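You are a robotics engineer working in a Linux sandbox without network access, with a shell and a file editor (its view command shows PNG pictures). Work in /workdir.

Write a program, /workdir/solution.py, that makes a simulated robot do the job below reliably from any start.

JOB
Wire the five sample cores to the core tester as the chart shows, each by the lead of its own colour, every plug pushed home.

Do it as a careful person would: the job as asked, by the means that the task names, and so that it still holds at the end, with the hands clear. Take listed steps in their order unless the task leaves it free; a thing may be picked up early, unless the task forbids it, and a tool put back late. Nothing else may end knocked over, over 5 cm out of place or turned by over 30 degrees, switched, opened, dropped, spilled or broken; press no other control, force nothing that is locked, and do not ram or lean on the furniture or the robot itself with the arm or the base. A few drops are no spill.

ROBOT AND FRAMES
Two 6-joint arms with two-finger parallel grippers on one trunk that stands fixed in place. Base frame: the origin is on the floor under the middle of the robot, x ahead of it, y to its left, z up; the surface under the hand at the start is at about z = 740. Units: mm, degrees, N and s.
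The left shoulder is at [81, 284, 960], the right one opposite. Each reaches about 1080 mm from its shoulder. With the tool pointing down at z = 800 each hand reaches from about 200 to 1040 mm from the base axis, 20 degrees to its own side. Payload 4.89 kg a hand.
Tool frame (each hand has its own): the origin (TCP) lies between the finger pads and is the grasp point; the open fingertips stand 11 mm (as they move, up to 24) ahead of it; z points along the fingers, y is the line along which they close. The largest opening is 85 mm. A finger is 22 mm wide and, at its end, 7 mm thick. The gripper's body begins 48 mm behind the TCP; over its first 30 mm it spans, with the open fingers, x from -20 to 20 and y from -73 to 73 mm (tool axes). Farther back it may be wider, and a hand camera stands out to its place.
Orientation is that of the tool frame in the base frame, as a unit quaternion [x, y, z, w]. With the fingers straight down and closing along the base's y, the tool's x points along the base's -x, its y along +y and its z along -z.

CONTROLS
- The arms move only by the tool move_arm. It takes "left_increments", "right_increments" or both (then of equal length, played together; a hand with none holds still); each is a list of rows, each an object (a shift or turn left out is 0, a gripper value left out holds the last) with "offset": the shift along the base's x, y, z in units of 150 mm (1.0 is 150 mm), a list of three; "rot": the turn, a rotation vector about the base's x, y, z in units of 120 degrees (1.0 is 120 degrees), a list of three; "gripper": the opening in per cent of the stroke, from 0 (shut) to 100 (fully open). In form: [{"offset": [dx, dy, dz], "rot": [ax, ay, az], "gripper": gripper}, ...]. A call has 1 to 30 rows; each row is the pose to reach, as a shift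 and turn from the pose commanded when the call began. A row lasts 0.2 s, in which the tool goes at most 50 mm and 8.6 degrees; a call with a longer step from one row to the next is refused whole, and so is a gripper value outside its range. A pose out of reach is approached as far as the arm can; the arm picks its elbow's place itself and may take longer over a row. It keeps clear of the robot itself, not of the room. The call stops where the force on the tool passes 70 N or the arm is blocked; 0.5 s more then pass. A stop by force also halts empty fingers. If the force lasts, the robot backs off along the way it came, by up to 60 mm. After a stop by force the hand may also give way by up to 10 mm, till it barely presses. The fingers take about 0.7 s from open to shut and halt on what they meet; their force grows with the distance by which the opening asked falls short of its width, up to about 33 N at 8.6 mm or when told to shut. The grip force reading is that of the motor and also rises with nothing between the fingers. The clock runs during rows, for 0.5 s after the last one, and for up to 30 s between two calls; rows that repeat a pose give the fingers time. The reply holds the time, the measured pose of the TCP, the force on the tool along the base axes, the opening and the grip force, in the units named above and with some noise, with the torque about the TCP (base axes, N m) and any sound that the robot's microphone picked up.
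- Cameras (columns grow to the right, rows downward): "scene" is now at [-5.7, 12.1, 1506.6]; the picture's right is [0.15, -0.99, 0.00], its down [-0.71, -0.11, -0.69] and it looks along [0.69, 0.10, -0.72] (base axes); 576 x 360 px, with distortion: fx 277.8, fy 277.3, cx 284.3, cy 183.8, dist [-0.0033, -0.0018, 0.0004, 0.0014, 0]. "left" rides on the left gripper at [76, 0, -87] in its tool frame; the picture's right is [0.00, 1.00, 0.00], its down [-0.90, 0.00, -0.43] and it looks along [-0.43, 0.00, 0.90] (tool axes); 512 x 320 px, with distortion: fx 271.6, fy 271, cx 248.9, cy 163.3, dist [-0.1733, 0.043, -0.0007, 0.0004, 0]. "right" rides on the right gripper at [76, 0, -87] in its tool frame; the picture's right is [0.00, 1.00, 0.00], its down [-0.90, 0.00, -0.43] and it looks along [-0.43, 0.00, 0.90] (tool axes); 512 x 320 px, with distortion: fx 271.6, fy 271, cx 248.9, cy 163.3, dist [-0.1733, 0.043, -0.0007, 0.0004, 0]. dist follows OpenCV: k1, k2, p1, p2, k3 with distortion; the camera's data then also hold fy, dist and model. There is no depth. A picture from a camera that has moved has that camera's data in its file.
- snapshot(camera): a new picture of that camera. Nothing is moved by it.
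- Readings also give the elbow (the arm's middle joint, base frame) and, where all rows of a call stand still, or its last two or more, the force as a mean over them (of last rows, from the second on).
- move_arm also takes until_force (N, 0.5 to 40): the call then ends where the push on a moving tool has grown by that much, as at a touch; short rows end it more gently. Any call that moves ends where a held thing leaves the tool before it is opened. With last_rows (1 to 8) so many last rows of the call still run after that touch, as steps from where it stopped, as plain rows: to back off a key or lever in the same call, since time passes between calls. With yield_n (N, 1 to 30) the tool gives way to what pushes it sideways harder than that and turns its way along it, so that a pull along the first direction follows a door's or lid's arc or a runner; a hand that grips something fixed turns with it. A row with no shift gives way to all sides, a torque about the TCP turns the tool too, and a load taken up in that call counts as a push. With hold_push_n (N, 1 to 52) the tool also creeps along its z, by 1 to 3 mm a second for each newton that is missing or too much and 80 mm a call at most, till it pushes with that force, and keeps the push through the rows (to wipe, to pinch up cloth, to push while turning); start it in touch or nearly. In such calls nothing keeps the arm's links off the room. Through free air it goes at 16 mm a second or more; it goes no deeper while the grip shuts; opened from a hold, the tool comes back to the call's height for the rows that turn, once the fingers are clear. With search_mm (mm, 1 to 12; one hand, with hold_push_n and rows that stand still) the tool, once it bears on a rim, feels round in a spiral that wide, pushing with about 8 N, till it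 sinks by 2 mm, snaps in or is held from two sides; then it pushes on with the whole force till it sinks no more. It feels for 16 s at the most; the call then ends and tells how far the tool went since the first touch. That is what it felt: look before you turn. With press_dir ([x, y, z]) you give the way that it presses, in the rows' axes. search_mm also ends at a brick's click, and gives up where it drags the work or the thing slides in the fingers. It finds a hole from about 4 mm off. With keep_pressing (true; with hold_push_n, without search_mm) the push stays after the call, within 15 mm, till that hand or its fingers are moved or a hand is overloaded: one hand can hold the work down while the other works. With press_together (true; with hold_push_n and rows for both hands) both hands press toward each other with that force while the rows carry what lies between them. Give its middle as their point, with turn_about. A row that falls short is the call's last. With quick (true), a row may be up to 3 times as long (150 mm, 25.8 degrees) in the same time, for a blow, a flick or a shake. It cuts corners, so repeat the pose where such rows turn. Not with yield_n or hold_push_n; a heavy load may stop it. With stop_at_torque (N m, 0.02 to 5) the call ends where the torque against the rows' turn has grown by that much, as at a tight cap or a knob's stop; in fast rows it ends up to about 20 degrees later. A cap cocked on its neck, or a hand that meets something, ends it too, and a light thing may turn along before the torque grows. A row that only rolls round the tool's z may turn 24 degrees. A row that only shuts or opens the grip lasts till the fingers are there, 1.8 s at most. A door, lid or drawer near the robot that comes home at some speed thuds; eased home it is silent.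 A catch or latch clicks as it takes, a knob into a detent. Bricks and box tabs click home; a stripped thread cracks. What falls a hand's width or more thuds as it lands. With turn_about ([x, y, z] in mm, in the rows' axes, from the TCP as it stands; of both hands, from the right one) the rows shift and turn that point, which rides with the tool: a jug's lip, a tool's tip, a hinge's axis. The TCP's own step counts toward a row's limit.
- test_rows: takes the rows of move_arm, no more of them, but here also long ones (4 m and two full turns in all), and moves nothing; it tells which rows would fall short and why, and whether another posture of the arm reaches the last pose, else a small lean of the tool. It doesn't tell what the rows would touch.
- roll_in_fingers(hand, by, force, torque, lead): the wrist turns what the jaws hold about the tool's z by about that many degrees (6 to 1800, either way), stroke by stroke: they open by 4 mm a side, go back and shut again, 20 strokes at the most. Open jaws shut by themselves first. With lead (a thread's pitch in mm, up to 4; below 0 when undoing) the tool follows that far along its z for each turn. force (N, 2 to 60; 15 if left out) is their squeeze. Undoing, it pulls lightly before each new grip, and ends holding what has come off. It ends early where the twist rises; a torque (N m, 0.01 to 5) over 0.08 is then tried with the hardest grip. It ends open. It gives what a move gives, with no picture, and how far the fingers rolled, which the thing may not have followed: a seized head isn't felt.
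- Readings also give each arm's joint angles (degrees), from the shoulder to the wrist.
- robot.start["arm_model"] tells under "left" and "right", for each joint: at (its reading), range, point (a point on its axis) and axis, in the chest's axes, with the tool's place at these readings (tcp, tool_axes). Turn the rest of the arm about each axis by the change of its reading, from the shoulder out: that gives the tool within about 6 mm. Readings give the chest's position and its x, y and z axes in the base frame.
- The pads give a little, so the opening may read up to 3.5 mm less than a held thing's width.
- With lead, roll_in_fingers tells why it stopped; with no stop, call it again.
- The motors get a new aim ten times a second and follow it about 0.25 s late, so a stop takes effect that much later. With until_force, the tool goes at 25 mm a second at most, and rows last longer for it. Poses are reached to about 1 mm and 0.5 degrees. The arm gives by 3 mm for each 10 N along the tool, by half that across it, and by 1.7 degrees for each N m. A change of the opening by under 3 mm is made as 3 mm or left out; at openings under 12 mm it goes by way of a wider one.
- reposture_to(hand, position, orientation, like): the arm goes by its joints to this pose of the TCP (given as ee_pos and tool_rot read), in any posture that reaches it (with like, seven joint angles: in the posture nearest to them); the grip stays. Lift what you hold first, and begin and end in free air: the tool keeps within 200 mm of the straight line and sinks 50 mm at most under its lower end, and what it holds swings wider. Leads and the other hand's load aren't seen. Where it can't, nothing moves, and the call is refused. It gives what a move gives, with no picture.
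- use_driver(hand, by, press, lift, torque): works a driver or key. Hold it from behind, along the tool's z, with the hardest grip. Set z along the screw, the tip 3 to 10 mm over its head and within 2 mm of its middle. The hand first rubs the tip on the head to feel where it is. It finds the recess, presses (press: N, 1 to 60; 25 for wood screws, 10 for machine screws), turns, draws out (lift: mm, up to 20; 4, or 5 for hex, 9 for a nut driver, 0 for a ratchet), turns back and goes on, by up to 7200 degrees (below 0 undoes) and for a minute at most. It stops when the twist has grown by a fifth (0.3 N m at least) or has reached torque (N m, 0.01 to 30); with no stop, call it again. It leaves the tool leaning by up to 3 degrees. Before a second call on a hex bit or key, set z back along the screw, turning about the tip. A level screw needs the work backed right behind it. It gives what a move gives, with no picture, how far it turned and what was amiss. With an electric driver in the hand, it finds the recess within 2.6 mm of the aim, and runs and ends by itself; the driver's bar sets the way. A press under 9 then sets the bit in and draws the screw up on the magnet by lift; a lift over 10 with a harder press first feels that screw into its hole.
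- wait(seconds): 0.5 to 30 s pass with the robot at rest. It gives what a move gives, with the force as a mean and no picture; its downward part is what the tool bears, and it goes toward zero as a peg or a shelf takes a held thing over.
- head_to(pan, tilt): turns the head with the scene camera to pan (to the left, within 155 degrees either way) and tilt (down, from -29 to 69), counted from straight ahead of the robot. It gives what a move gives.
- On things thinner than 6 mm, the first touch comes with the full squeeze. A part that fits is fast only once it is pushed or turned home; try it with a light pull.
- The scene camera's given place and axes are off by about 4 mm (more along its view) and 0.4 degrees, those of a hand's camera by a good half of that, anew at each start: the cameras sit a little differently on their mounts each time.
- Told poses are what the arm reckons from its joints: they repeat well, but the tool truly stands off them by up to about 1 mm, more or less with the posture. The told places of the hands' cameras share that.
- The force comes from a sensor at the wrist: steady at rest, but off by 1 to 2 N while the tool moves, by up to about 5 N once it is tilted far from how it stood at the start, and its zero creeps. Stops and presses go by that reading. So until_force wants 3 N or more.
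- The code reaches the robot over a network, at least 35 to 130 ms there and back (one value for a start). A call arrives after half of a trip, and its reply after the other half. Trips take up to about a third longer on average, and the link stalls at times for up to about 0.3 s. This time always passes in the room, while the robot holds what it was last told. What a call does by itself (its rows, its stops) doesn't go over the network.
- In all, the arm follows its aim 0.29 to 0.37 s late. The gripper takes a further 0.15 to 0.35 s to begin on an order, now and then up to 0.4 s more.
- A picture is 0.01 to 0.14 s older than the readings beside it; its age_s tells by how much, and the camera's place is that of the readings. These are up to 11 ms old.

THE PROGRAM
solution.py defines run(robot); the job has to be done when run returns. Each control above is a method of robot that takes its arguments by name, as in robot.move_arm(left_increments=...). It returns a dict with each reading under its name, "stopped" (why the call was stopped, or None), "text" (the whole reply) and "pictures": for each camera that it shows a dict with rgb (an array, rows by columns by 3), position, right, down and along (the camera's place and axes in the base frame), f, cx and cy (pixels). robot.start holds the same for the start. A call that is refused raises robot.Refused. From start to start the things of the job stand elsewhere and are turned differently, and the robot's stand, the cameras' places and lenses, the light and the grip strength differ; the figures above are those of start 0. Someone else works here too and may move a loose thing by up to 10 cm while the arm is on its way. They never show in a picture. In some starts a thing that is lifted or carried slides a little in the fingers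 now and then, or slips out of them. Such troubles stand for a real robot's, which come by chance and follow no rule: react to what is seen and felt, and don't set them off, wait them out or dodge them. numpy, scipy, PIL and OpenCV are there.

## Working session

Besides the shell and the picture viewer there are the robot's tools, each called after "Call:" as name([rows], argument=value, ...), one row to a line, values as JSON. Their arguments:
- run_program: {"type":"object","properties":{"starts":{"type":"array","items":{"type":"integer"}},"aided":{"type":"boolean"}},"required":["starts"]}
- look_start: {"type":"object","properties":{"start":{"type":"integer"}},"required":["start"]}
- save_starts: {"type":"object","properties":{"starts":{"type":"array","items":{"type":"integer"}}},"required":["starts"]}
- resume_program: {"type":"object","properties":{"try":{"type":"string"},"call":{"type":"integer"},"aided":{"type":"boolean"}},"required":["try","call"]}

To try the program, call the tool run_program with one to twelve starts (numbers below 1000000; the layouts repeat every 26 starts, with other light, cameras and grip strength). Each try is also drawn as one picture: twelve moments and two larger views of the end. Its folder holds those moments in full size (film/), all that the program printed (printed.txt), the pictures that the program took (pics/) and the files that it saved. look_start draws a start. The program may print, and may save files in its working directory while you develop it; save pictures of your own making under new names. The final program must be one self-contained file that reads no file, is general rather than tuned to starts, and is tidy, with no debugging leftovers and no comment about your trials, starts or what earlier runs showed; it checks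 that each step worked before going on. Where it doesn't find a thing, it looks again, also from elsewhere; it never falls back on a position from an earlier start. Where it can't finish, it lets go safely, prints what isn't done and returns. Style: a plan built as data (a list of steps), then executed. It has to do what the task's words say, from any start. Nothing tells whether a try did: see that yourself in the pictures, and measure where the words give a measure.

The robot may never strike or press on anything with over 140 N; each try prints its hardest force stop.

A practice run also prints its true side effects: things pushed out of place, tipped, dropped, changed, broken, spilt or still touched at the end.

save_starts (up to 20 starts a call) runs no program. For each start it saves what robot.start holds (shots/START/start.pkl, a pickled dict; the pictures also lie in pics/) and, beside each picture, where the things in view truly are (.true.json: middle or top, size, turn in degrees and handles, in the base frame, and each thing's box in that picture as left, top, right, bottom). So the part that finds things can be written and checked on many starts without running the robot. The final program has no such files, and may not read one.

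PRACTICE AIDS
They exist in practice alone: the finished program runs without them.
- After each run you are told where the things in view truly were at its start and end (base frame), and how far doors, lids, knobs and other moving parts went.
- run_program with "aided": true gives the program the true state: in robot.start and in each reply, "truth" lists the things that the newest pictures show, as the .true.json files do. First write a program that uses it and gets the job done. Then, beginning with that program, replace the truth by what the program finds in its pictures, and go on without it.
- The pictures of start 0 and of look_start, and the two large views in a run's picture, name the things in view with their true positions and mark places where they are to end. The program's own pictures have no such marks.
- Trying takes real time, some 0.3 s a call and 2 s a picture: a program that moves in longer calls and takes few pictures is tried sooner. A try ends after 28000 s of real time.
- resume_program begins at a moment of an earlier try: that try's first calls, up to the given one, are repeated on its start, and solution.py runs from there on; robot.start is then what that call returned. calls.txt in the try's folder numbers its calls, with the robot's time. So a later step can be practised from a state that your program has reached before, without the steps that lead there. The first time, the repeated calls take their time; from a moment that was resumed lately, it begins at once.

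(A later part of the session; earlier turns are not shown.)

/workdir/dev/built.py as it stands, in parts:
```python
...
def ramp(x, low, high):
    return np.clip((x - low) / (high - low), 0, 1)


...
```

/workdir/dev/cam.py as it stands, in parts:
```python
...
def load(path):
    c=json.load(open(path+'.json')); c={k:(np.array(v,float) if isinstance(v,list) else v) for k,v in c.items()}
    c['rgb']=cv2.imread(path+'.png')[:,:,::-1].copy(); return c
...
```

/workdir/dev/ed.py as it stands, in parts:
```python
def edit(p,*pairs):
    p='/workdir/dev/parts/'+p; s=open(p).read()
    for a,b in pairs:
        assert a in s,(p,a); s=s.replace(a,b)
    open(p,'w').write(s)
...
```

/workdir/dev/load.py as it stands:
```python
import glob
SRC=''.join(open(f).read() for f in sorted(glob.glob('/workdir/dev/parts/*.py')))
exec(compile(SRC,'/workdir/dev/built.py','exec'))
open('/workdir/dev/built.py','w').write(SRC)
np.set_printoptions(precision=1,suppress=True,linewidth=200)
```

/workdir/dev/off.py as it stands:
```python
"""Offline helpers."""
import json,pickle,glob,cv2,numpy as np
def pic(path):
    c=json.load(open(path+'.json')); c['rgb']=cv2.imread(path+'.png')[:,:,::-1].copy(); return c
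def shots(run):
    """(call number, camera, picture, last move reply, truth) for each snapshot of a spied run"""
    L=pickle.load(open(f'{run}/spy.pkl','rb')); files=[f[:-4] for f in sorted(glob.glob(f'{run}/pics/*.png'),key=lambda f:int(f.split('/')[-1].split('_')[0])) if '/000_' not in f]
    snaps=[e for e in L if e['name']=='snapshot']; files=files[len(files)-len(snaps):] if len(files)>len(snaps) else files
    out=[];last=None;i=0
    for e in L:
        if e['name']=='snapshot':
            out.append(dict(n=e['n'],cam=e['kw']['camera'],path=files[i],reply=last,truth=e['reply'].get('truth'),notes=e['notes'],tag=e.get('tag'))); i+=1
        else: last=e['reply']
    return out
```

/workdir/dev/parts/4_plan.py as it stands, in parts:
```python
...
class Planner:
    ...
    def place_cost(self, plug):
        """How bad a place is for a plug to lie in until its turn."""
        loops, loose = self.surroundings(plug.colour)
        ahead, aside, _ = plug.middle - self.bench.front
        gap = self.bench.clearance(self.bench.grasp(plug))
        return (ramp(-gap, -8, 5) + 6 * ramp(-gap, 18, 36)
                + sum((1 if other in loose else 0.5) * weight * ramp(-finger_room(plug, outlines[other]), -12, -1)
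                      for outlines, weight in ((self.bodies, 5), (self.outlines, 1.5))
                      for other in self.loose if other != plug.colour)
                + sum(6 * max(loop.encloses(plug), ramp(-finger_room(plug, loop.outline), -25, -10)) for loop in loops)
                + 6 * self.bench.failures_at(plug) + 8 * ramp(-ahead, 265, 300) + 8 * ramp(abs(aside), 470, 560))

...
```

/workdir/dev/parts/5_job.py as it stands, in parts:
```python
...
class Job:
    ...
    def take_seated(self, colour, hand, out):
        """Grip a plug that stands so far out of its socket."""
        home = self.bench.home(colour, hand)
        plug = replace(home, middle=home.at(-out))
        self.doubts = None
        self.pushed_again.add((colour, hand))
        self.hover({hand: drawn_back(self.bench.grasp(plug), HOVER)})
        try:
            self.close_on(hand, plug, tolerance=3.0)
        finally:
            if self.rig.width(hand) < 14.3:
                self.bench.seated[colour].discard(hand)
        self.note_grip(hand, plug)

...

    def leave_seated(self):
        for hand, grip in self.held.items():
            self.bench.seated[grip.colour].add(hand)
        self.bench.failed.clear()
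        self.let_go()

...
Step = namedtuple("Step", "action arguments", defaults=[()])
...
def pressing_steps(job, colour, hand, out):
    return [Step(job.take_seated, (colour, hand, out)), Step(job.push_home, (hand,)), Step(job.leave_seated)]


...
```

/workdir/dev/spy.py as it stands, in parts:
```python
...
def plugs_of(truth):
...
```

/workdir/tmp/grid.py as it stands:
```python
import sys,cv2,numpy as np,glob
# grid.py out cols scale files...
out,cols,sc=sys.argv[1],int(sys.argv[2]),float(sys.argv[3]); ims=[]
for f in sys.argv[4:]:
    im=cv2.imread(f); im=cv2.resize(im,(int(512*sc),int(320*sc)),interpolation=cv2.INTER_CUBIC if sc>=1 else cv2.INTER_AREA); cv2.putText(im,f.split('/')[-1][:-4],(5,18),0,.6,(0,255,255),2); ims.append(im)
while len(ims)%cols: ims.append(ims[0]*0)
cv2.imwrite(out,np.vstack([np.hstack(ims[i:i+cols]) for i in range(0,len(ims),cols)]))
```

View /workdir/tmp/dbg.png

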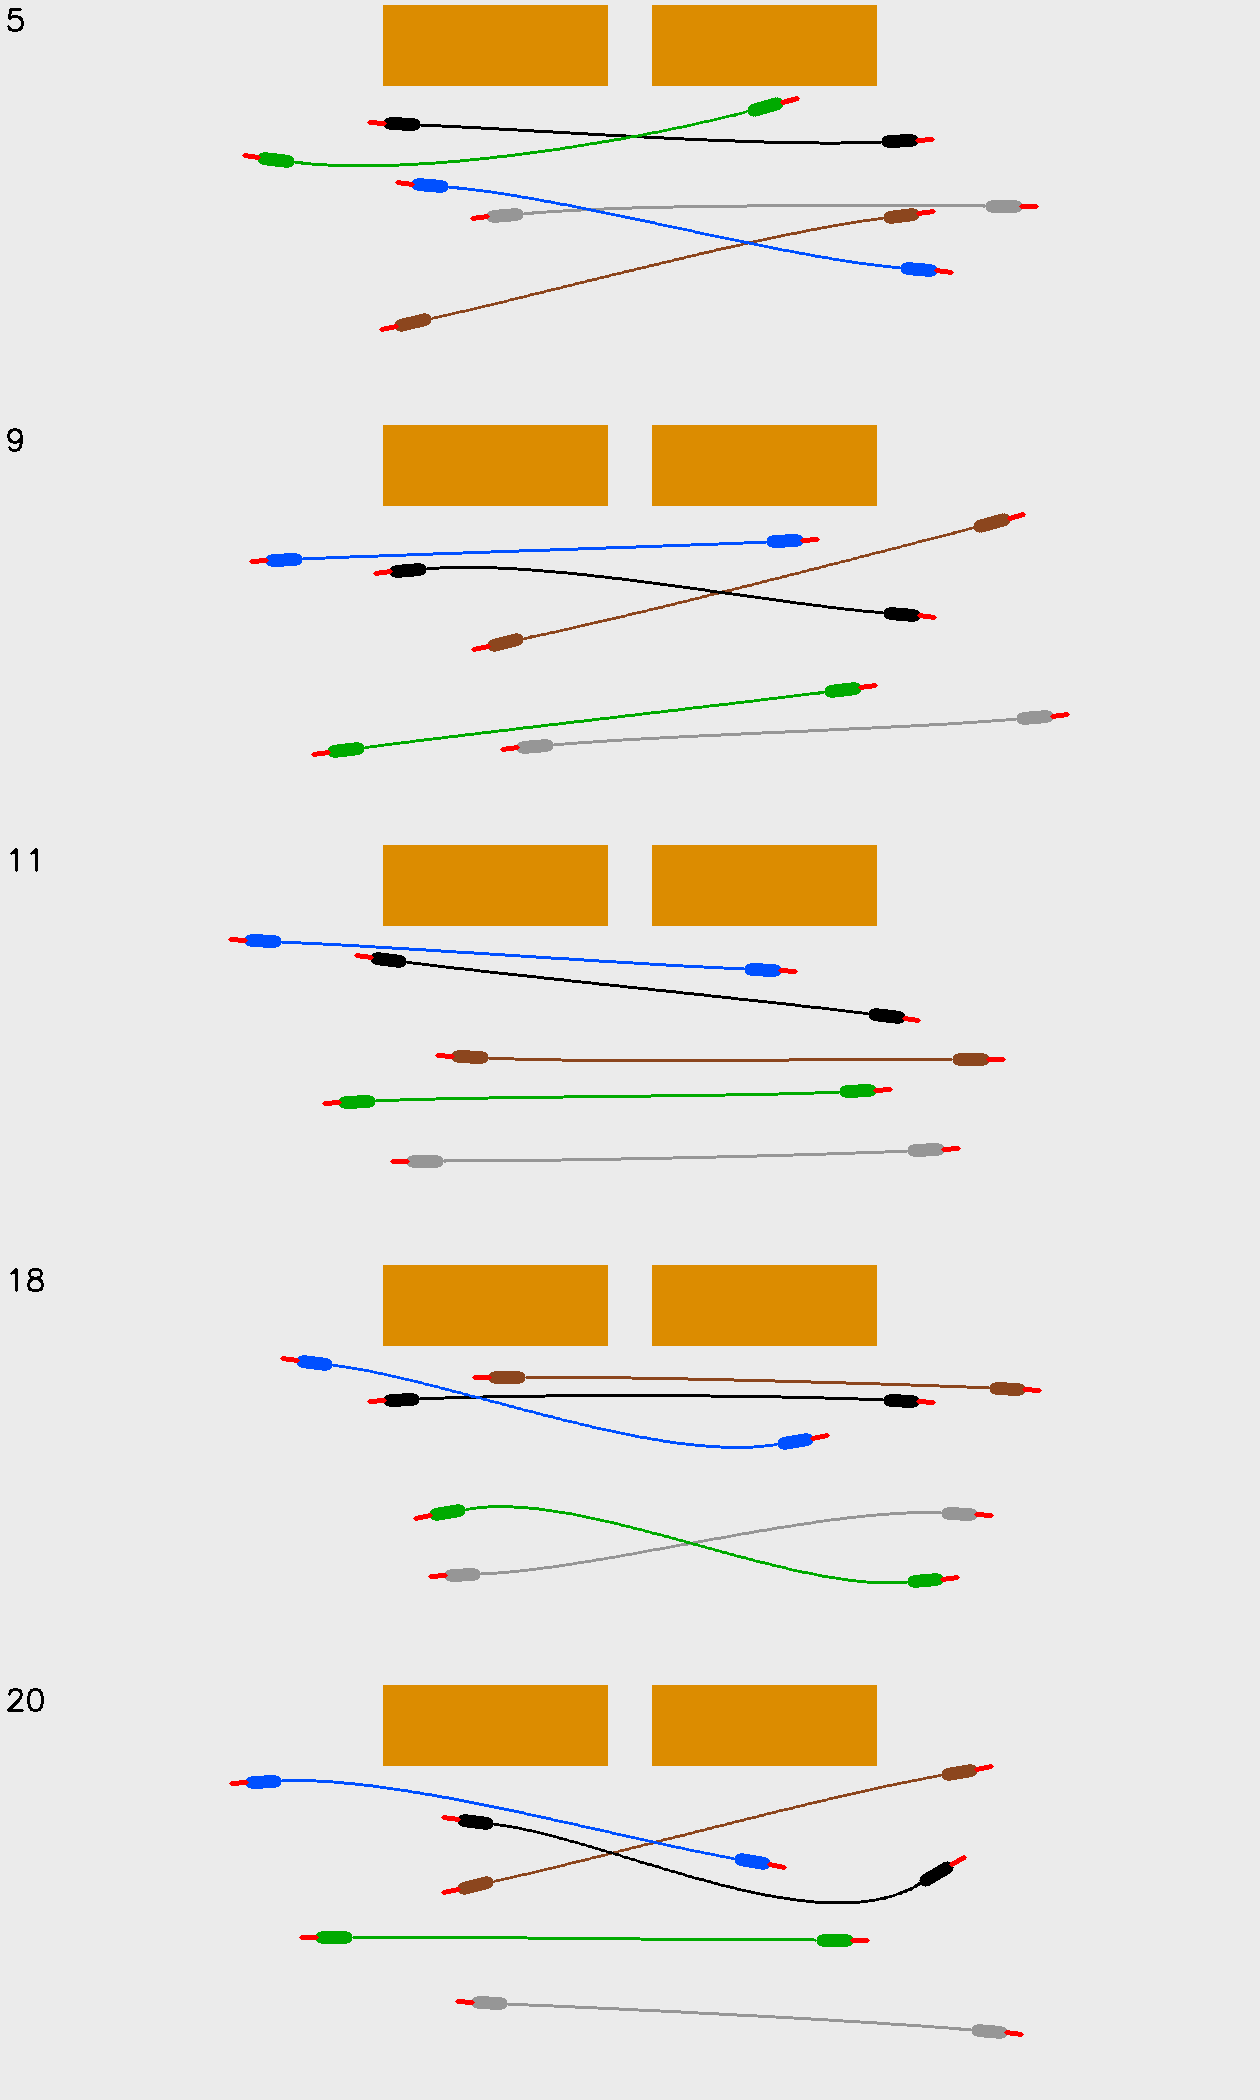

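```bash
cd /workdir; cat dev/ed.py; python - <<'E'
import sys; sys.path.insert(0,'dev')
from ed import *
edit('dev/parts/4_plan.py',("for outlines, weight in ((self.bodies, 5), (self.outlines, 1.5))","for outlines, weight in ((self.bodies, 5), (self.outlines, 1.5 + 4 * ramp(-gap, -4, 2)))"))
edit('dev/parts/5_job.py',("""        self.doubts = None
        self.pushed_again.add((colour, hand))
""",""),
("""    def leave_seated(self):
""","""    def note_second_push(self, colour, hand):
        self.doubts = None
        self.pushed_again.add((colour, hand))

    def leave_seated(self):
"""),
("return [Step(job.take_seated, (colour, hand, out)), Step(job.push_home, (hand,)), Step(job.leave_seated)]",
"""return [Step(job.note_second_push, (colour, hand)),
            Step(job.take_seated, (colour, hand, out)),
            Step(job.push_home, (hand,)),
            Step(job.leave_seated)]"""))
E
python tmp/plan26.py
```

```text
def edit(p,*pairs):
    p='/workdir/dev/parts/'+p; s=open(p).read()
    for a,b in pairs:
        assert a in s,(p,a); s=s.replace(a,b)
    open(p,'w').write(s)
def between(p,a,b,new):
    p='/workdir/dev/parts/'+p; s=open(p).read(); i=s.index(a); j=s.index(b,i) if b else len(s)
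    open(p,'w').write(s[:i]+new+s[j:])
0 blac brow blue grey gree []   0.2
1 blac gree blue brow grey ['blue-r r0 [-18 -80] 2.1']   1.6
2 blac blue brow grey gree []   0.3
3 grey blac brow gree blue ['grey-r r0 [ -4 -64] 1.5']   1.4
4 blac blue brow grey gree []   0.2
5 blac grey brow blue gree ['green-l r0 [-192 -451] 6.0 AFRESH']   1.5
6 brow blac grey blue gree ['black-l r0 [ 0 60] 0.9', 'grey-l r0 [-4 68] 0.7']   2.8
7 blac brow grey gree blue ['black-r r0 [ -42 -131] 2.4', 'brown-l r0 [-16  13] 0.2']   2.4
8 blac grey blue gree brow []   0.2
9 blac brow blue grey gree ['black-r r0 [-14   6] 2.7', 'black-r r0 [   0 -195] 2.5', 'grey-l r0 [-26   1] 2.0']   3.3
10 blac brow grey gree blue []   0.2
11 blac blue brow grey gree ['black-r r0 [   4 -126] 3.8', 'black-r r0 [-12 -13] 2.7', 'black-r r0 [-12 -13] 2.7', 'black-r r0 [-12 -13] 2.7', 'black-r r0 [-12 -13] 2.7', 'black-r r0 [-12 -13] 2.7']   5.7
12 grey blac brow gree blue []   0.2
13 blac blue grey brow gree []   0.2
14 blac gree brow grey blue ['brown-l r0 [-76  28] 0.8']   1.3
15 blac brow blue grey gree ['grey-l r0 [-26  13] 1.3']   1.8
16 blac gree grey brow blue []   0.2
17 blac blue grey brow gree []   0.2
18 blac brow blue grey gree ['black-r r10 [-20 -20] 11.0', 'black-r r0 [-12 -13] 2.7', 'black-r r0 [-12 -13] 2.7', 'black-r r0 [-12  13] 2.7', 'black-r r0 [-12  13] 2.7', 'black-r r0 [ 12 -13] 2.7']   7.4
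19 gree blac brow grey blue ['black-r r4 [-34 -37] 3.0']   1.6
20 blac brow blue grey gree ['black-r r0 [-20 -12] 2.7', 'black-r r0 [-12 -13] 2.7', 'black-r r0 [-12 -13] 2.7', 'black-r r0 [-12 -13] 2.7', 'black-r r0 [-12 -13] 2.7', 'black-r r0 [-12 -13] 2.6']   6.9
21 blac brow grey blue gree []   0.2
22 blue blac grey gree brow []   0.2
23 blue blac brow grey gree []   0.2
24 blac blue brow grey gree []   0.2
25 blac blue brow grey gree []   0.3Traceback (most recent call last):
  File "<stdin>", line 3, in <module>
  File "/workdir/dev/ed.py", line 2, in edit
    p='/workdir/dev/parts/'+p; s=open(p).read()
                                 ~~~~^^^
FileNotFoundError: [Errno 2] No such file or directory: '/workdir/dev/parts/dev/parts/4_plan.py'
```

```bash
cd /workdir; python - <<'E'
import sys; sys.path.insert(0,'dev')
from ed import *
edit('4_plan.py',("for outlines, weight in ((self.bodies, 5), (self.outlines, 1.5))","for outlines, weight in ((self.bodies, 5), (self.outlines, 1.5 + 4 * ramp(-gap, -4, 2)))"))
edit('5_job.py',("""        self.doubts = None
        self.pushed_again.add((colour, hand))
""",""),
("""    def leave_seated(self):
""","""    def note_second_push(self, colour, hand):
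        self.doubts = None
        self.pushed_again.add((colour, hand))

    def leave_seated(self):
"""),
("return [Step(job.take_seated, (colour, hand, out)), Step(job.push_home, (hand,)), Step(job.leave_seated)]",
"""return [Step(job.note_second_push, (colour, hand)),
            Step(job.take_seated, (colour, hand, out)),
            Step(job.push_home, (hand,)),
            Step(job.leave_seated)]"""))
E
python tmp/plan26.py | grep -v '\[\]'
```

```text
1 blac gree blue brow grey ['blue-r r0 [-18 -80] 2.1']   1.8
3 grey blac brow gree blue ['grey-r r0 [ -4 -64] 1.5']   1.2
5 blac grey brow blue gree ['green-l r0 [-192 -451] 6.0 AFRESH']   1.6
6 brow blac grey blue gree ['black-l r0 [ 0 60] 0.9', 'grey-l r0 [-4 68] 0.7']   2.9
7 blac brow grey gree blue ['black-r r0 [ -42 -131] 2.4', 'brown-l r0 [-16  13] 0.2']   2.4
9 blac brow blue grey gree ['black-r r0 [-110 -189] 2.9', 'grey-l r0 [46 92] 2.1']   2.2
11 blue brow grey blac gree ['black-r r0 [-174  300] 6.2 AFRESH']   1.1
14 blac gree brow grey blue ['brown-l r0 [-76  28] 0.8']   1.1
15 blac brow blue grey gree ['grey-l r0 [-26  13] 1.3']   1.4
18 brow blue grey blac gree ['black-r r10 [-210  349] 14.2 AFRESH']   1.3
19 gree blac brow grey blue ['black-r r4 [-34 -24] 3.7']   1.3
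20 blac brow blue grey gree ['black-r r0 [   4 -129] 4.3']   1.0
```

Call:
run_program(starts=[12,5,11,18], aided=true)

```text
start 12: the program ran to its end; ended at 704 s after 383 calls; force stops 0; side effects: none; picture: runs/014_start12/film.png
truly, at the start (base frame, mm): grey test lead middle [777.0, 253.0, 743.0]; test plug middle [767.0, 508.0, 746.0], turned -173.0 degrees; test plug middle [837.0, 12.0, 746.0], turned 28.0 degrees; green test lead middle [691.0, 158.0, 743.0]; test plug middle [675.0, 415.0, 746.0], turned 4.0 degrees; test plug middle [704.0, -100.0, 746.0], turned -177.0 degrees; brown test lead middle [751.0, 47.0, 744.0]; test plug middle [714.0, 301.0, 746.0], turned 12.0 degrees; test plug middle [774.0, -209.0, 746.0], turned -176.0 degrees; blue test lead middle [742.0, 129.0, 744.0]; test plug middle [720.0, 386.0, 746.0], turned 5.0 degrees; test plug middle [753.0, -129.0, 747.0], turned -154.0 degrees; black test lead middle [770.0, 12.0, 743.0]; test plug middle [830.0, 263.0, 746.0], turned 160.0 degrees; test plug middle [732.0, -243.0, 746.0], turned -6.0 degrees
truly, at the end (base frame, mm): grey test lead middle [739.0, 135.0, 755.0]; test plug middle [863.0, 211.0, 785.0], turned 83.0 degrees; test plug middle [863.0, 25.0, 785.0], turned 92.0 degrees; green test lead middle [762.0, 117.0, 767.0]; test plug middle [863.0, 295.0, 785.0], turned 59.0 degrees; brown test lead middle [763.0, 181.0, 764.0]; test plug middle [863.0, 337.0, 785.0], turned -90.0 degrees; test plug middle [863.0, 109.0, 785.0], turned -90.0 degrees; blue test lead middle [776.0, 178.0, 765.0]; test plug middle [863.0, 379.0, 785.0], turned -89.0 degrees; test plug middle [863.0, -17.0, 785.0], turned -91.0 degrees;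 black test lead middle [735.0, 149.0, 757.0]; test plug middle [863.0, 253.0, 785.0], turned 84.0 degrees; test plug middle [863.0, 67.0, 785.0], turned 95.0 degrees
confirm: the brown lead has moved
confirm: the brown lead has moved
pick_up: the blue plug has something in the way beside it
pick_up: the blue plug has something in the way beside it
pick_up: the brown plug has something in the way beside it
pick_up: the brown plug has something in the way beside it
pick_up: the brown plug has something in the way beside it
confirm: the brown lead has moved
All five cores are wired.

start 5: the program ran to its end; ended at 496 s after 247 calls; force stops 0; side effects: none; picture: runs/014_start5/film.png
truly, at the start (base frame, mm): grey test lead middle [755.0, -115.0, 743.0]; test plug middle [744.0, 142.0, 746.0], turned 7.0 degrees; test plug middle [754.0, -372.0, 746.0], turned 179.0 degrees; green test lead middle [800.0, 116.0, 743.0]; test plug middle [801.0, 371.0, 746.0], turned 173.0 degrees; test plug middle [855.0, -133.0, 746.0], turned 16.0 degrees; brown test lead middle [689.0, -18.0, 743.0]; test plug middle [636.0, 234.0, 746.0], turned 13.0 degrees; test plug middle [745.0, -269.0, 746.0], turned -173.0 degrees; blue test lead middle [744.0, -36.0, 742.0]; test plug middle [775.0, 217.0, 746.0], turned 164.0 degrees; test plug middle [690.0, -287.0, 746.0], turned 3.0 degrees; black test lead middle [823.0, -11.0, 743.0]; test plug middle [836.0, 245.0, 746.0], turned 178.0 degrees; test plug middle [819.0, -268.0, 746.0], turned 2.0 degrees
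truly, at the end (base frame, mm): grey test lead middle [735.0, -16.0, 758.0]; test plug middle [863.0, 61.0, 785.0], turned -88.0 degrees; test plug middle [863.0, -125.0, 785.0], turned -93.0 degrees; green test lead middle [765.0, -36.0, 766.0]; test plug middle [863.0, -209.0, 785.0], turned -90.0 degrees; test plug middle [863.0, 145.0, 785.0], turned -90.0 degrees; brown test lead middle [764.0, 37.0, 762.0]; test plug middle [863.0, 187.0, 785.0], turned -97.0 degrees; test plug middle [863.0, -41.0, 785.0], turned -90.0 degrees; blue test lead middle [780.0, 26.0, 766.0]; test plug middle [863.0, 229.0, 785.0], turned 91.0 degrees; test plug middle [863.0, -166.0, 785.0], turned 88.0 degrees; black test lead middle [737.0, -1.0, 754.0]; test plug middle [863.0, 103.0, 785.0], turned -84.0 degrees; test plug middle [863.0, -83.0, 785.0], turned 123.0 degrees
confirm: the brown lead has moved
confirm: the brown lead has moved
All five cores are wired.

start 11: the program ran to its end; ended at 430 s after 217 calls; force stops 0; side effects: none; picture: runs/014_start11/film.png
truly, at the start (base frame, mm): grey test lead middle [644.0, 14.0, 742.0]; test plug middle [639.0, 272.0, 746.0], turned 124.0 degrees; test plug middle [650.0, -244.0, 746.0], turned 4.0 degrees; green test lead middle [705.0, 82.0, 743.0]; test plug middle [698.0, 340.0, 746.0], turned 2.0 degrees; test plug middle [709.0, -176.0, 746.0], turned -179.0 degrees; brown test lead middle [743.0, -31.0, 743.0]; test plug middle [743.0, 227.0, 746.0], turned 0.0 degrees; test plug middle [741.0, -289.0, 746.0], turned 179.0 degrees; blue test lead middle [844.0, 176.0, 742.0]; test plug middle [859.0, 434.0, 746.0], turned 52.0 degrees; test plug middle [830.0, -81.0, 746.0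], turned 0.0 degrees; black test lead middle [813.0, 52.0, 743.0]; test plug middle [841.0, 308.0, 746.0], turned -6.0 degrees; test plug middle [783.0, -205.0, 746.0], turned 173.0 degrees
truly, at the end (base frame, mm): grey test lead middle [734.0, 14.0, 759.0]; test plug middle [863.0, 111.0, 785.0], turned 35.0 degrees; test plug middle [863.0, -75.0, 785.0], turned -114.0 degrees; green test lead middle [761.0, 16.0, 769.0]; test plug middle [863.0, 195.0, 785.0], turned -84.0 degrees; test plug middle [863.0, -159.0, 785.0], turned -111.0 degrees; brown test lead middle [737.0, 118.0, 759.0]; test plug middle [863.0, 237.0, 785.0], turned -71.0 degrees; test plug middle [863.0, 9.0, 785.0], turned 124.0 degrees; blue test lead middle [786.0, 81.0, 758.0]; test plug middle [863.0, 279.0, 785.0], turned -57.0 degrees; black test lead middle [735.0, 58.0, 758.0]; test plug middle [863.0, -33.0, 785.0], turned 74.0 degrees; test plug middle [863.0, 153.0, 785.0], turned -94.0 degrees
All five cores are wired.

start 18: the program ran to its end; ended at 469 s after 232 calls; force stops 0; side effects: none; picture: runs/014_start18/film.png
truly, at the start (base frame, mm): grey test lead middle [684.0, -70.0, 743.0]; test plug middle [645.0, 185.0, 746.0], turned 4.0 degrees; test plug middle [706.0, -327.0, 746.0], turned 177.0 degrees; green test lead middle [673.0, -45.0, 743.0]; test plug middle [706.0, 200.0, 746.0], turned 11.0 degrees; test plug middle [640.0, -293.0, 746.0], turned -175.0 degrees; brown test lead middle [838.0, -117.0, 743.0]; test plug middle [843.0, 141.0, 746.0], turned -1.0 degrees; test plug middle [831.0, -375.0, 746.0], turned 178.0 degrees; blue test lead middle [799.0, 85.0, 743.0]; test plug middle [858.0, 333.0, 746.0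], turned -8.0 degrees; test plug middle [780.0, -163.0, 746.0], turned -170.0 degrees; black test lead middle [824.0, -11.0, 743.0]; test plug middle [820.0, 246.0, 746.0], turned 1.0 degrees; test plug middle [819.0, -269.0, 746.0], turned 178.0 degrees
truly, at the end (base frame, mm): grey test lead middle [733.0, -36.0, 762.0]; test plug middle [863.0, 61.0, 785.0], turned -84.0 degrees; test plug middle [863.0, -125.0, 785.0], turned -132.0 degrees; green test lead middle [762.0, -34.0, 767.0]; test plug middle [863.0, 145.0, 785.0], turned -84.0 degrees; test plug middle [863.0, -209.0, 785.0], turned -98.0 degrees; brown test lead middle [739.0, 66.0, 758.0]; test plug middle [863.0, -41.0, 785.0], turned 87.0 degrees; test plug middle [863.0, 187.0, 785.0], turned 93.0 degrees; blue test lead middle [785.0, 31.0, 758.0]; test plug middle [863.0, 229.0, 785.0], turned -81.0 degrees; test plug middle [863.0, -167.0, 785.0], turned -98.0 degrees; black test lead middle [734.0, 5.0, 758.0]; test plug middle [863.0, 103.0, 785.0], turned -83.0 degrees; test plug middle [863.0, -83.0, 785.0], turned 95.0 degrees
All five cores are wired.
```

```bash
cd /workdir; python dev/summ.py runs/014_start{12,5,11,18}; cut -c1-170 runs/014_start12/trace.txt | grep -v 'lift\|line_up\|feel_for\|push_home\|leave_seated\|draw_clear\|put_down'
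```

```text
== runs/014_start12 t=704 calls 383 drags 6 | All five cores are wired.
   #154 t=274 pick_up {'left': ('blue', arr SETBACK the blue plug has something in the way beside it
   #166 t=294 pick_up {'left': ('blue', arr SETBACK the blue plug has something in the way beside it
   #178 t=314 pick_up {'left': ('brown', ar SETBACK the brown plug has something in the way beside it
   #222 t=387 pick_up {'left': ('brown', ar SETBACK the brown plug has something in the way beside it
   #250 t=434 pick_up {'left': ('brown', ar SETBACK the brown plug has something in the way beside it
       doubts {('black', 'left'): 5.0}
       doubts {}
   slide 57 push_home left black [ 5.3  0.1 -2.4  1.5]
   stop 321 draw_clear stopped in row 7 (left hand): the force on the tool changed by as much
   lineup 328 left brown [ 0.1 -0.2  2.5] 86
== runs/014_start5 t=496 calls 247 drags 2 | All five cores are wired.
       doubts {}
   stop 195 draw_clear stopped in row 5 (left hand): the force on the tool changed by as much
== runs/014_start11 t=430 calls 217 drags 0 | All five cores are wired.
       doubts {}
== runs/014_start18 t=469 calls 232 drags 1 | All five cores are wired.
       doubts {}
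#0 t=0 measure_boxes
#23 t=17 survey_bench
    {'brown': [([774, -210], 0.96), ([713, 301], 0.9)], 'black': [([732, -243], 0.97), ([828, 263], 0.83)], 'grey': [([766, 509], 0.91), ([838, 12], 0.9)], 'blue': [([718
#29 t=21 confirm 
#29 t=21 pick_up {'left': ('black', array([828., 263.]), 69), 'right': ('black', array([ 732., -243.]), -96)}
#46 t=66 measure_grips
    grips {'left': ([-12.4, 0.2, 22.3], 9), 'right': ([-8.5, 0.3, 20.4], 6)}
#62 t=100 confirm 
    {'brown': [([765, -166], 0.97), ([704, 325], 0.94)], 'grey': [([766, 509], 0.92), ([837, 11], 0.91)], 'blue': [([722, 399], 0.99), ([722, -101], 0.98)], 'green': [([7
   SETBACK the brown lead has moved
#68 t=104 recover
#68 t=104 pick_up {'left': ('blue', array([722., 399.]), 83)}
#74 t=118 drag_to left [727. 446.]
#78 t=127 survey_bench
    {'brown': [([765, -166], 0.96), ([705, 331], 0.94)], 'grey': [([765, 509], 0.9), ([837, 11], 0.88)], 'blue': [([726, 445], 0.99), ([709, -66], 0.97)], 'green': [([704
#84 t=133 pick_up {'left': ('blue', array([726., 445.]), 86)}
#90 t=146 drag_to left [715. 459.]
#94 t=154 survey_bench
    {'brown': [([769, -164], 0.96), ([709, 333], 0.68)], 'grey': [([837, 11], 0.92), ([766, 509], 0.9)], 'blue': [([707, -55], 0.98), ([713, 458], 0.97)], 'green': [([704
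#100 t=160 confirm 
#100 t=160 pick_up {'left': ('grey', array([766., 509.]), 97), 'right': ('grey', array([837.,  11.]), -62)}
#117 t=210 measure_grips
    grips {'left': ([-8.4, -0.0, 20.9], 6), 'right': ([-8.3, 1.1, 21.9], 6)}
#132 t=242 confirm 
    {'brown': [([771, -160], 0.97), ([693, 323], 0.94)], 'blue': [([704, 442], 0.98), ([711, -58], 0.97)], 'green': [([674, 417], 0.99), ([704, -100], 0.98)]}
   SETBACK the brown lead has moved
#138 t=246 recover
#138 t=246 pick_up {'right': ('blue', array([711., -58.]), -59)}
#144 t=258 drag_to right [ 655. -126.]
#148 t=269 survey_bench
    {'brown': [([771, -162], 0.97), ([690, 326], 0.87)], 'blue': [([689, 391], 0.99), ([658, -127], 0.98)], 'green': [([709, -98], 0.99), ([674, 418], 0.98)]}
#154 t=274 confirm 
#154 t=274 pick_up {'left': ('blue', array([689., 391.]), 79), 'right': ('blue', array([ 658., -127.]), -94)}
   SETBACK the blue plug has something in the way beside it
#158 t=285 recover
#160 t=288 survey_bench
    {'brown': [([771, -162], 0.97), ([691, 326], 0.85)], 'blue': [([690, 390], 0.99), ([658, -127], 0.98)], 'green': [([709, -98], 0.99), ([674, 418], 0.98)]}
#166 t=294 confirm 
#166 t=294 pick_up {'left': ('blue', array([690., 390.]), 78), 'right': ('blue', array([ 658., -127.]), -94)}
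   SETBACK the blue plug has something in the way beside it
#170 t=305 recover
#172 t=308 survey_bench
    {'brown': [([771, -162], 0.97), ([691, 326], 0.85)], 'blue': [([690, 390], 0.99), ([657, -127], 0.98)], 'green': [([671, 418], 0.99), ([709, -98], 0.99)]}
#178 t=314 confirm 
#178 t=314 pick_up {'left': ('brown', array([691., 326.]), 70), 'right': ('brown', array([ 771., -162.]), -63)}
   SETBACK the brown plug has something in the way beside it
#182 t=324 recover
#184 t=328 survey_bench
    {'brown': [([771, -162], 0.97), ([691, 326], 0.85)], 'blue': [([690, 390], 0.98), ([658, -127], 0.97)], 'green': [([671, 418], 0.98), ([709, -98], 0.98)]}
#190 t=333 pick_up {'right': ('brown', array([ 771., -162.]), -63)}
#196 t=347 drag_to right [ 787. -178.]
#200 t=354 survey_bench
    {'brown': [([788, -178], 0.96), ([690, 316], 0.81)], 'blue': [([690, 390], 0.98), ([659, -127], 0.98)], 'green': [([709, -99], 0.99), ([671, 418], 0.98)]}
#206 t=360 pick_up {'right': ('brown', array([ 788., -178.]), -78)}
#212 t=374 drag_to right [ 799. -191.]
#216 t=381 survey_bench
    {'brown': [([799, -191], 0.96), ([691, 305], 0.74)], 'blue': [([691, 388], 0.99), ([659, -127], 0.98)], 'green': [([709, -99], 0.99), ([671, 418], 0.98)]}
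#222 t=387 confirm 
#222 t=387 pick_up {'left': ('brown', array([691., 305.]), 77), 'right': ('brown', array([ 799., -191.]), -78)}
   SETBACK the brown plug has something in the way beside it
#226 t=398 recover
#228 t=401 survey_bench
    {'brown': [([800, -191], 0.95), ([691, 305], 0.76)], 'blue': [([690, 388], 0.99), ([659, -127], 0.98)], 'green': [([671, 418], 0.98), ([708, -99], 0.98)]}
#234 t=407 pick_up {'right': ('brown', array([ 800., -191.]), -77)}
#240 t=420 drag_to right [ 811. -204.]
#244 t=428 survey_bench
    {'brown': [([811, -203], 0.95), ([695, 292], 0.69)], 'blue': [([659, -128], 0.98), ([690, 387], 0.98)], 'green': [([671, 418], 0.98), ([709, -99], 0.98)]}
#250 t=434 confirm 
#250 t=434 pick_up {'left': ('brown', array([695., 292.]), 77), 'right': ('brown', array([ 811., -203.]), -77)}
   SETBACK the brown plug has something in the way beside it
#259 t=452 recover
#261 t=456 survey_bench
    {'brown': [([804, -203], 0.95), ([716, 293], 0.84)], 'blue': [([691, 386], 0.99), ([656, -125], 0.97)], 'green': [([709, -100], 0.99), ([671, 417], 0.99)]}
#267 t=463 confirm 
#267 t=463 pick_up {'left': ('blue', array([691., 386.]), 94), 'right': ('blue', array([ 656., -125.]), -92)}
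#284 t=504 measure_grips
    grips {'left': ([-8.6, -0.2, 20.9], 6), 'right': ([-8.2, -0.0, 20.0], 6)}
#299 t=536 confirm 
    {'brown': [([801, -199], 0.94), ([690, 300], 0.93)], 'green': [([708, -99], 0.99), ([674, 418], 0.97)]}
   SETBACK the brown lead has moved
#305 t=539 recover
#305 t=539 confirm 
#305 t=539 pick_up {'left': ('brown', array([690., 300.]), 94), 'right': ('brown', array([ 801., -199.]), -70)}
#321 t=573 measure_grips
    grips {'left': ([-8.2, 0.6, 23.0], 12), 'right': ([-8.9, -0.0, 22.4], 12)}
#336 t=612 confirm 
    {'green': [([709, -100], 0.99), ([674, 418], 0.98)]}
#342 t=616 pick_up {'left': ('green', array([674., 418.]), 89), 'right': ('green', array([708., -99.]), -83)}
#354 t=647 measure_grips
    grips {'left': ([-8.5, 0.3, 20.8], 6), 'right': ([-7.8, -0.7, 20.1], 6)}
#369 t=678 inspect
    doubts {('black', 'left'): 5.0}
#372 t=680 note_second_push black left
#372 t=680 take_seated black left 5.0
#379 t=698 inspect
    doubts {}
#382 t=701 park
```

View /workdir/runs/014_start12/film.png

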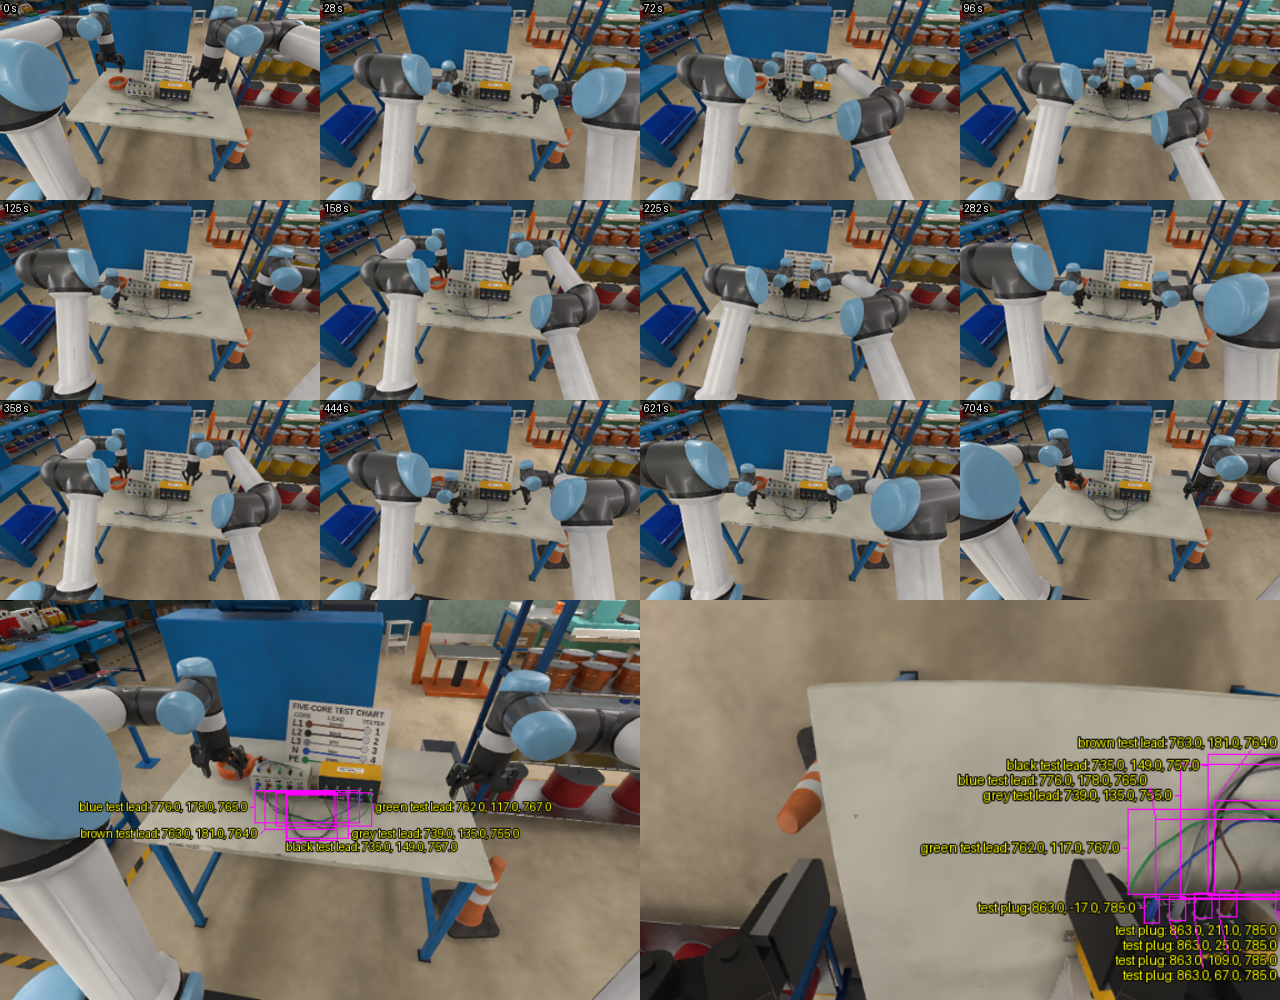

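```bash
cd /workdir; R=runs/014_start12; python dev/show.py $R 44 62; python dev/show.py $R 155 160;  python dev/show.py $R 179 183; python dev/show.py $R 251 260; python dev/show.py $R 370 383; python - <<'E'
import sys,pickle; sys.path.insert(0,'dev')
from off import *
print([(s['n'],s['path'].split('/')[-1]) for s in shots('runs/014_start12') if s['n'] in range(150,160) or s['n'] in range(178,182) or s['n'] in range(250,256) or s['n']>369])
from spy import plugs_of
L=pickle.load(open('runs/014_start12/spy.pkl','rb'))
for e in L:
    if e['n'] in(58,59,60,61,62,65,134,371,372,380,381): print(e['n'],[(t[0],t[1]) for t in plugs_of(e['reply'].get('truth')) if t[0]=='black'])
E
```

```text
44 lift | l [804.5 243.9 803.6] [69 6 -8] F[ 1 0 -1] w12.8 ih[ 3.1 -0.4 1.4] t90 | r [ 732.7 -229.4 805.2] [-100  6  0] F[0 0 0] w12.8 ih[-0.9 -0.4 0.2] t90 
45 draw_clear | l [770.9 245.2 821.9] [90 6 0] F[ 0 0 -1] w12.8 ih[ 2.9 -0.5 1.3] t90 | r [ 770.9 -231.5 820.7] [-90  6  0] F[0 0 0] w12.8 ih[-1.1 -0.2 0.7] t90 
46 draw_clear | l [644.3 253.9 929.2] [0 6 0] F[ 0 -1 -1] w12.8 ih[3.8 0.1 1.1] t90 | r [644.5 66.7 928.7] [0 6 0] F[0 0 0] w12.8 ih[-1.1 0.  0.7] t90 
47 measure_grips | l [735.1 252.6 856.9] [ 0 -12  0] F[ 0 0 -1] w12.8 ih[3.8 0.2 1.6] t72 | r [736.6 66.7 856.5] [ 0 -12  0] F[-1 0 1] w12.8 ih[-0.6 -0.  0.1] t72 
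48 measure_grips snap left
49 measure_grips snap right
50 measure_grips | l [767.1 252.8 846.1] [ 0 -12  0] F[-1 0 -1] w12.8 ih[ 3.9 -0.  1.4] t72 | r [766.3 67.2 846.4] [ 0 -12  0] F[0 0 1] w12.8 ih[-0.6 -0.5 0.1] t73 
51 measure_grips snap left
52 measure_grips snap right
53 line_up | l [822.3 252.9 804.6] [0 9 0] F[0 0 0] w12.8 ih[-1.  0.  0.5] t93 | r [828.7 66.8 804.4] [0 6 0] F[0 0 0] w12.8 ih[-1.2 -0.2 0.1] t90 
54 feel_for_socket | l [839.1 253. 802.8] [0 9 0] F[-7 2 2] w12.8 ih[-0.7 -0.2 1.4] t93 
55 feel_for_socket | r [846.8 67. 804. ] [0 6 0] F[-4 0 0] w12.8 ih[-1.4 -0.3 0.4] t90 
56 push_home | l [844.4 252.9 803.2] [0 8 0] F[-26  3  4] w12.8 ih[-0.7 -0.1 1.2] t93 
57 push_home | l [850.1 252.8 801.6] [0 7 0] F[-31  3  4] w12.8 ih[-6.3 -0.  2.8] t94 
58 push_home | l [849.9 252.9 801.4] [0 8 0] F[-6 2 -2] w12.8 ih[-6.4 -0.1 2.8] t94 
59 push_home | r [854.1 67.3 804.2] [0 5 0] F[-24 -4  3] w12.8 ih[-1.4 -0.5 0.4] t90  heard: snap
60 push_home | r [853.8 67.1 803.8] [0 6 0] F[-4 2 0] w12.8 ih[-1.4 -0.4 0.6] t90 
61 withdraw | l [849.9 252.9 801.5] [0 8 0] F[0 0 0] w22.4 | r [853.8 67.1 803.9] [0 6 0] F[0 0 0] w22.4 
62 withdraw | l [843.1 252.3 900.1] [0 9 0] F[0 0 0] w22.4 | r [844.3 64.6 899.2] [0 6 0] F[0 0 0] w22.4 
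155 hover | l [690.6 395.3 824.3] [79 6 0] F[0 0 0] w22.4 | r [ 657.8 -131.8 825. ] [-94  6  0] F[0 0 1] w21.6 
156 pick_up/locate snap left
157 pick_up | l [689.1 379.5 821.6] [78 2 0] F[0 0 0] w22.4 
158 close_on | l [689.1 380.8 772.4] [78 2 0] F[0 0 0] w22.4 stopped in row 2 (left hand): the force on the tool changed by as much as was as
159 withdraw | l [689.4 381.1 773.1] [78 2 0] F[ 0 1 -1] w22.4 | r [ 657.8 -131.8 825.1] [-94  6  0] F[0 0 1] w21.6 
160 withdraw | l [688.6 379.2 898.3] [78 2 0] F[ 0 1 -1] w22.4 | r [ 658.3 -125.3 899.6] [-94  6  0] F[0 0 0] w21.6 
179 hover | l [689.5 322.2 824. ] [70 12 0] F[ 0 0 -1] w22.4 | r [ 770.2 -159.1 825.5] [-63 12  0] F[0 0 1] w21.6 
180 pick_up/locate snap left
181 pick_up | l [688.9 315.7 822.7] [70 2 0] F[ 1 0 -1] w22.4 
182 close_on | l [689.7 318.1 769.9] [70 2 0] F[0 0 1] w22.4 stopped in row 2 (left hand): the force on the tool changed by as much as was as
183 withdraw | l [689.6 318.1 770. ] [70 2 0] F[0 0 1] w22.4 | r [ 770.1 -159.  825.3] [-63 12  0] F[0 0 1] w21.6 
251 hover | l [693.7 288.3 823.6] [77 12 0] F[1 0 0] w22.4 | r [ 810.4 -198.7 824.8] [-77 12  0] F[1 0 1] w21.6 
252 pick_up/locate snap left
253 pick_up | l [694.9 282.7 822.5] [77 2 0] F[0 1 1] w22.4 
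254 close_on | l [695.4 284.2 767.3] [77 2 0] F[0 0 2] w22.4 
255 close_on | l [694.7 284.5 767.7] [77 2 0] F[-1 1 4] w12.8 
256 regrip | l [718.9 283.1 767.9] [77 2 0] F[0 0 2] w12.8 
257 regrip | l [718.9 283.1 768. ] [77 2 0] F[0 0 1] w21.6 
258 regrip | l [718.2 278.6 768.2] [77 12 0] F[0 1 4] w21.6 
259 close_on | l [718.4 278.6 768.4] [77 12 0] F[-1 0 2] w21.6 stopped in row 1 (left hand): the force on the tool changed by as much as was as
260 withdraw | l [718.3 278.6 768.4] [77 12 0] F[0 1 1] w21.6 | r [ 810.2 -198.7 824.8] [-77 12  0] F[1 0 1] w21.6 
370 look_at_sockets | l [853.9 294.9 913.4] [0 0 0] F[ 0 0 -1] w85.2 | r [839.3 18.4 915. ] [0 0 0] F[ 1 -1 0] w85.2 
371 inspect/look_at_sockets snap left
372 inspect/look_at_sockets snap right
373 hover | l [841.2 252.8 862.7] [-1 6 0] F[0 0 0] w21.9 | r [ 625.2 -379.9 979.6] [0 0 0] F[0 0 0] w22.4 
374 close_on | l [846.9 252.9 802.3] [0 6 0] F[0 0 0] w21.9 
375 close_on | l [846.8 252.9 802.2] [0 6 0] F[0 0 0] w12.8 
376 push_home | l [852.8 252.9 802.7] [0 5 0] F[-24  2  3] w12.8 ih[-0.2 0.2 1.2] t90  heard: snap
377 push_home | l [852.5 253. 802.4] [0 6 0] F[-5 3 0] w12.8 ih[-0.1 0.2 1.4] t91 
378 withdraw | l [852.5 253. 802.4] [0 6 0] F[0 0 0] w22.4 
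379 withdraw | l [847.6 252.2 898.4] [0 6 0] F[ 0 0 -1] w22.4 
380 look_at_sockets | l [854.2 294.7 914. ] [0 0 0] F[-1 0 0] w84.8 | r [839.3 18.7 914.3] [0 0 0] F[ 0 -1 0] w85.2 
381 inspect/look_at_sockets snap left
382 inspect/look_at_sockets snap right
383 park | l [ 620.  369.8 1017.9] [0 0 0] F[0 1 0] w84.8 | r [ 620.2 -289.9 1020. ] [0 0 0] F[1 0 0] w85.2 
[(150, '181_left'), (151, '182_right'), (153, '184_left'), (154, '185_right'), (156, '187_left'), (178, '211_right'), (180, '214_left'), (250, '289_right'), (252, '291_left'), (371, '418_left'), (372, '419_right'), (381, '429_left'), (382, '430_right')]
58 [('black', array([859., 253., 784.])), ('black', array([857.,  67., 785.]))]
59 [('black', array([859., 253., 784.])), ('black', array([863.,  67., 785.]))]
60 [('black', array([859., 253., 784.])), ('black', array([863.,  67., 785.]))]
61 [('black', array([858., 253., 785.])), ('black', array([863.,  67., 785.]))]
62 [('black', array([858., 253., 785.])), ('black', array([863.,  67., 785.]))]
65 [('black', array([858., 253., 785.])), ('black', array([863.,  67., 785.]))]
134 [('black', array([858., 253., 785.])), ('black', array([863.,  67., 785.]))]
371 [('black', array([858., 253., 785.])), ('black', array([863.,  67., 785.]))]
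372 [('black', array([858., 253., 785.])), ('black', array([863.,  67., 785.]))]
380 [('black', array([863., 253., 785.])), ('black', array([863.,  67., 785.]))]
381 [('black', array([863., 253., 785.])), ('black', array([863.,  67., 785.]))]
```

```bash
cd /workdir; R=runs/014_start12/pics; python tmp/grid.py tmp/g.png 2 1.5 $R/184_left.png $R/187_left.png $R/214_left.png $R/291_left.png $R/181_left.png $R/185_right.png; ls $R | head -3
```

```text
000_left.json
000_left.png
000_right.json
```

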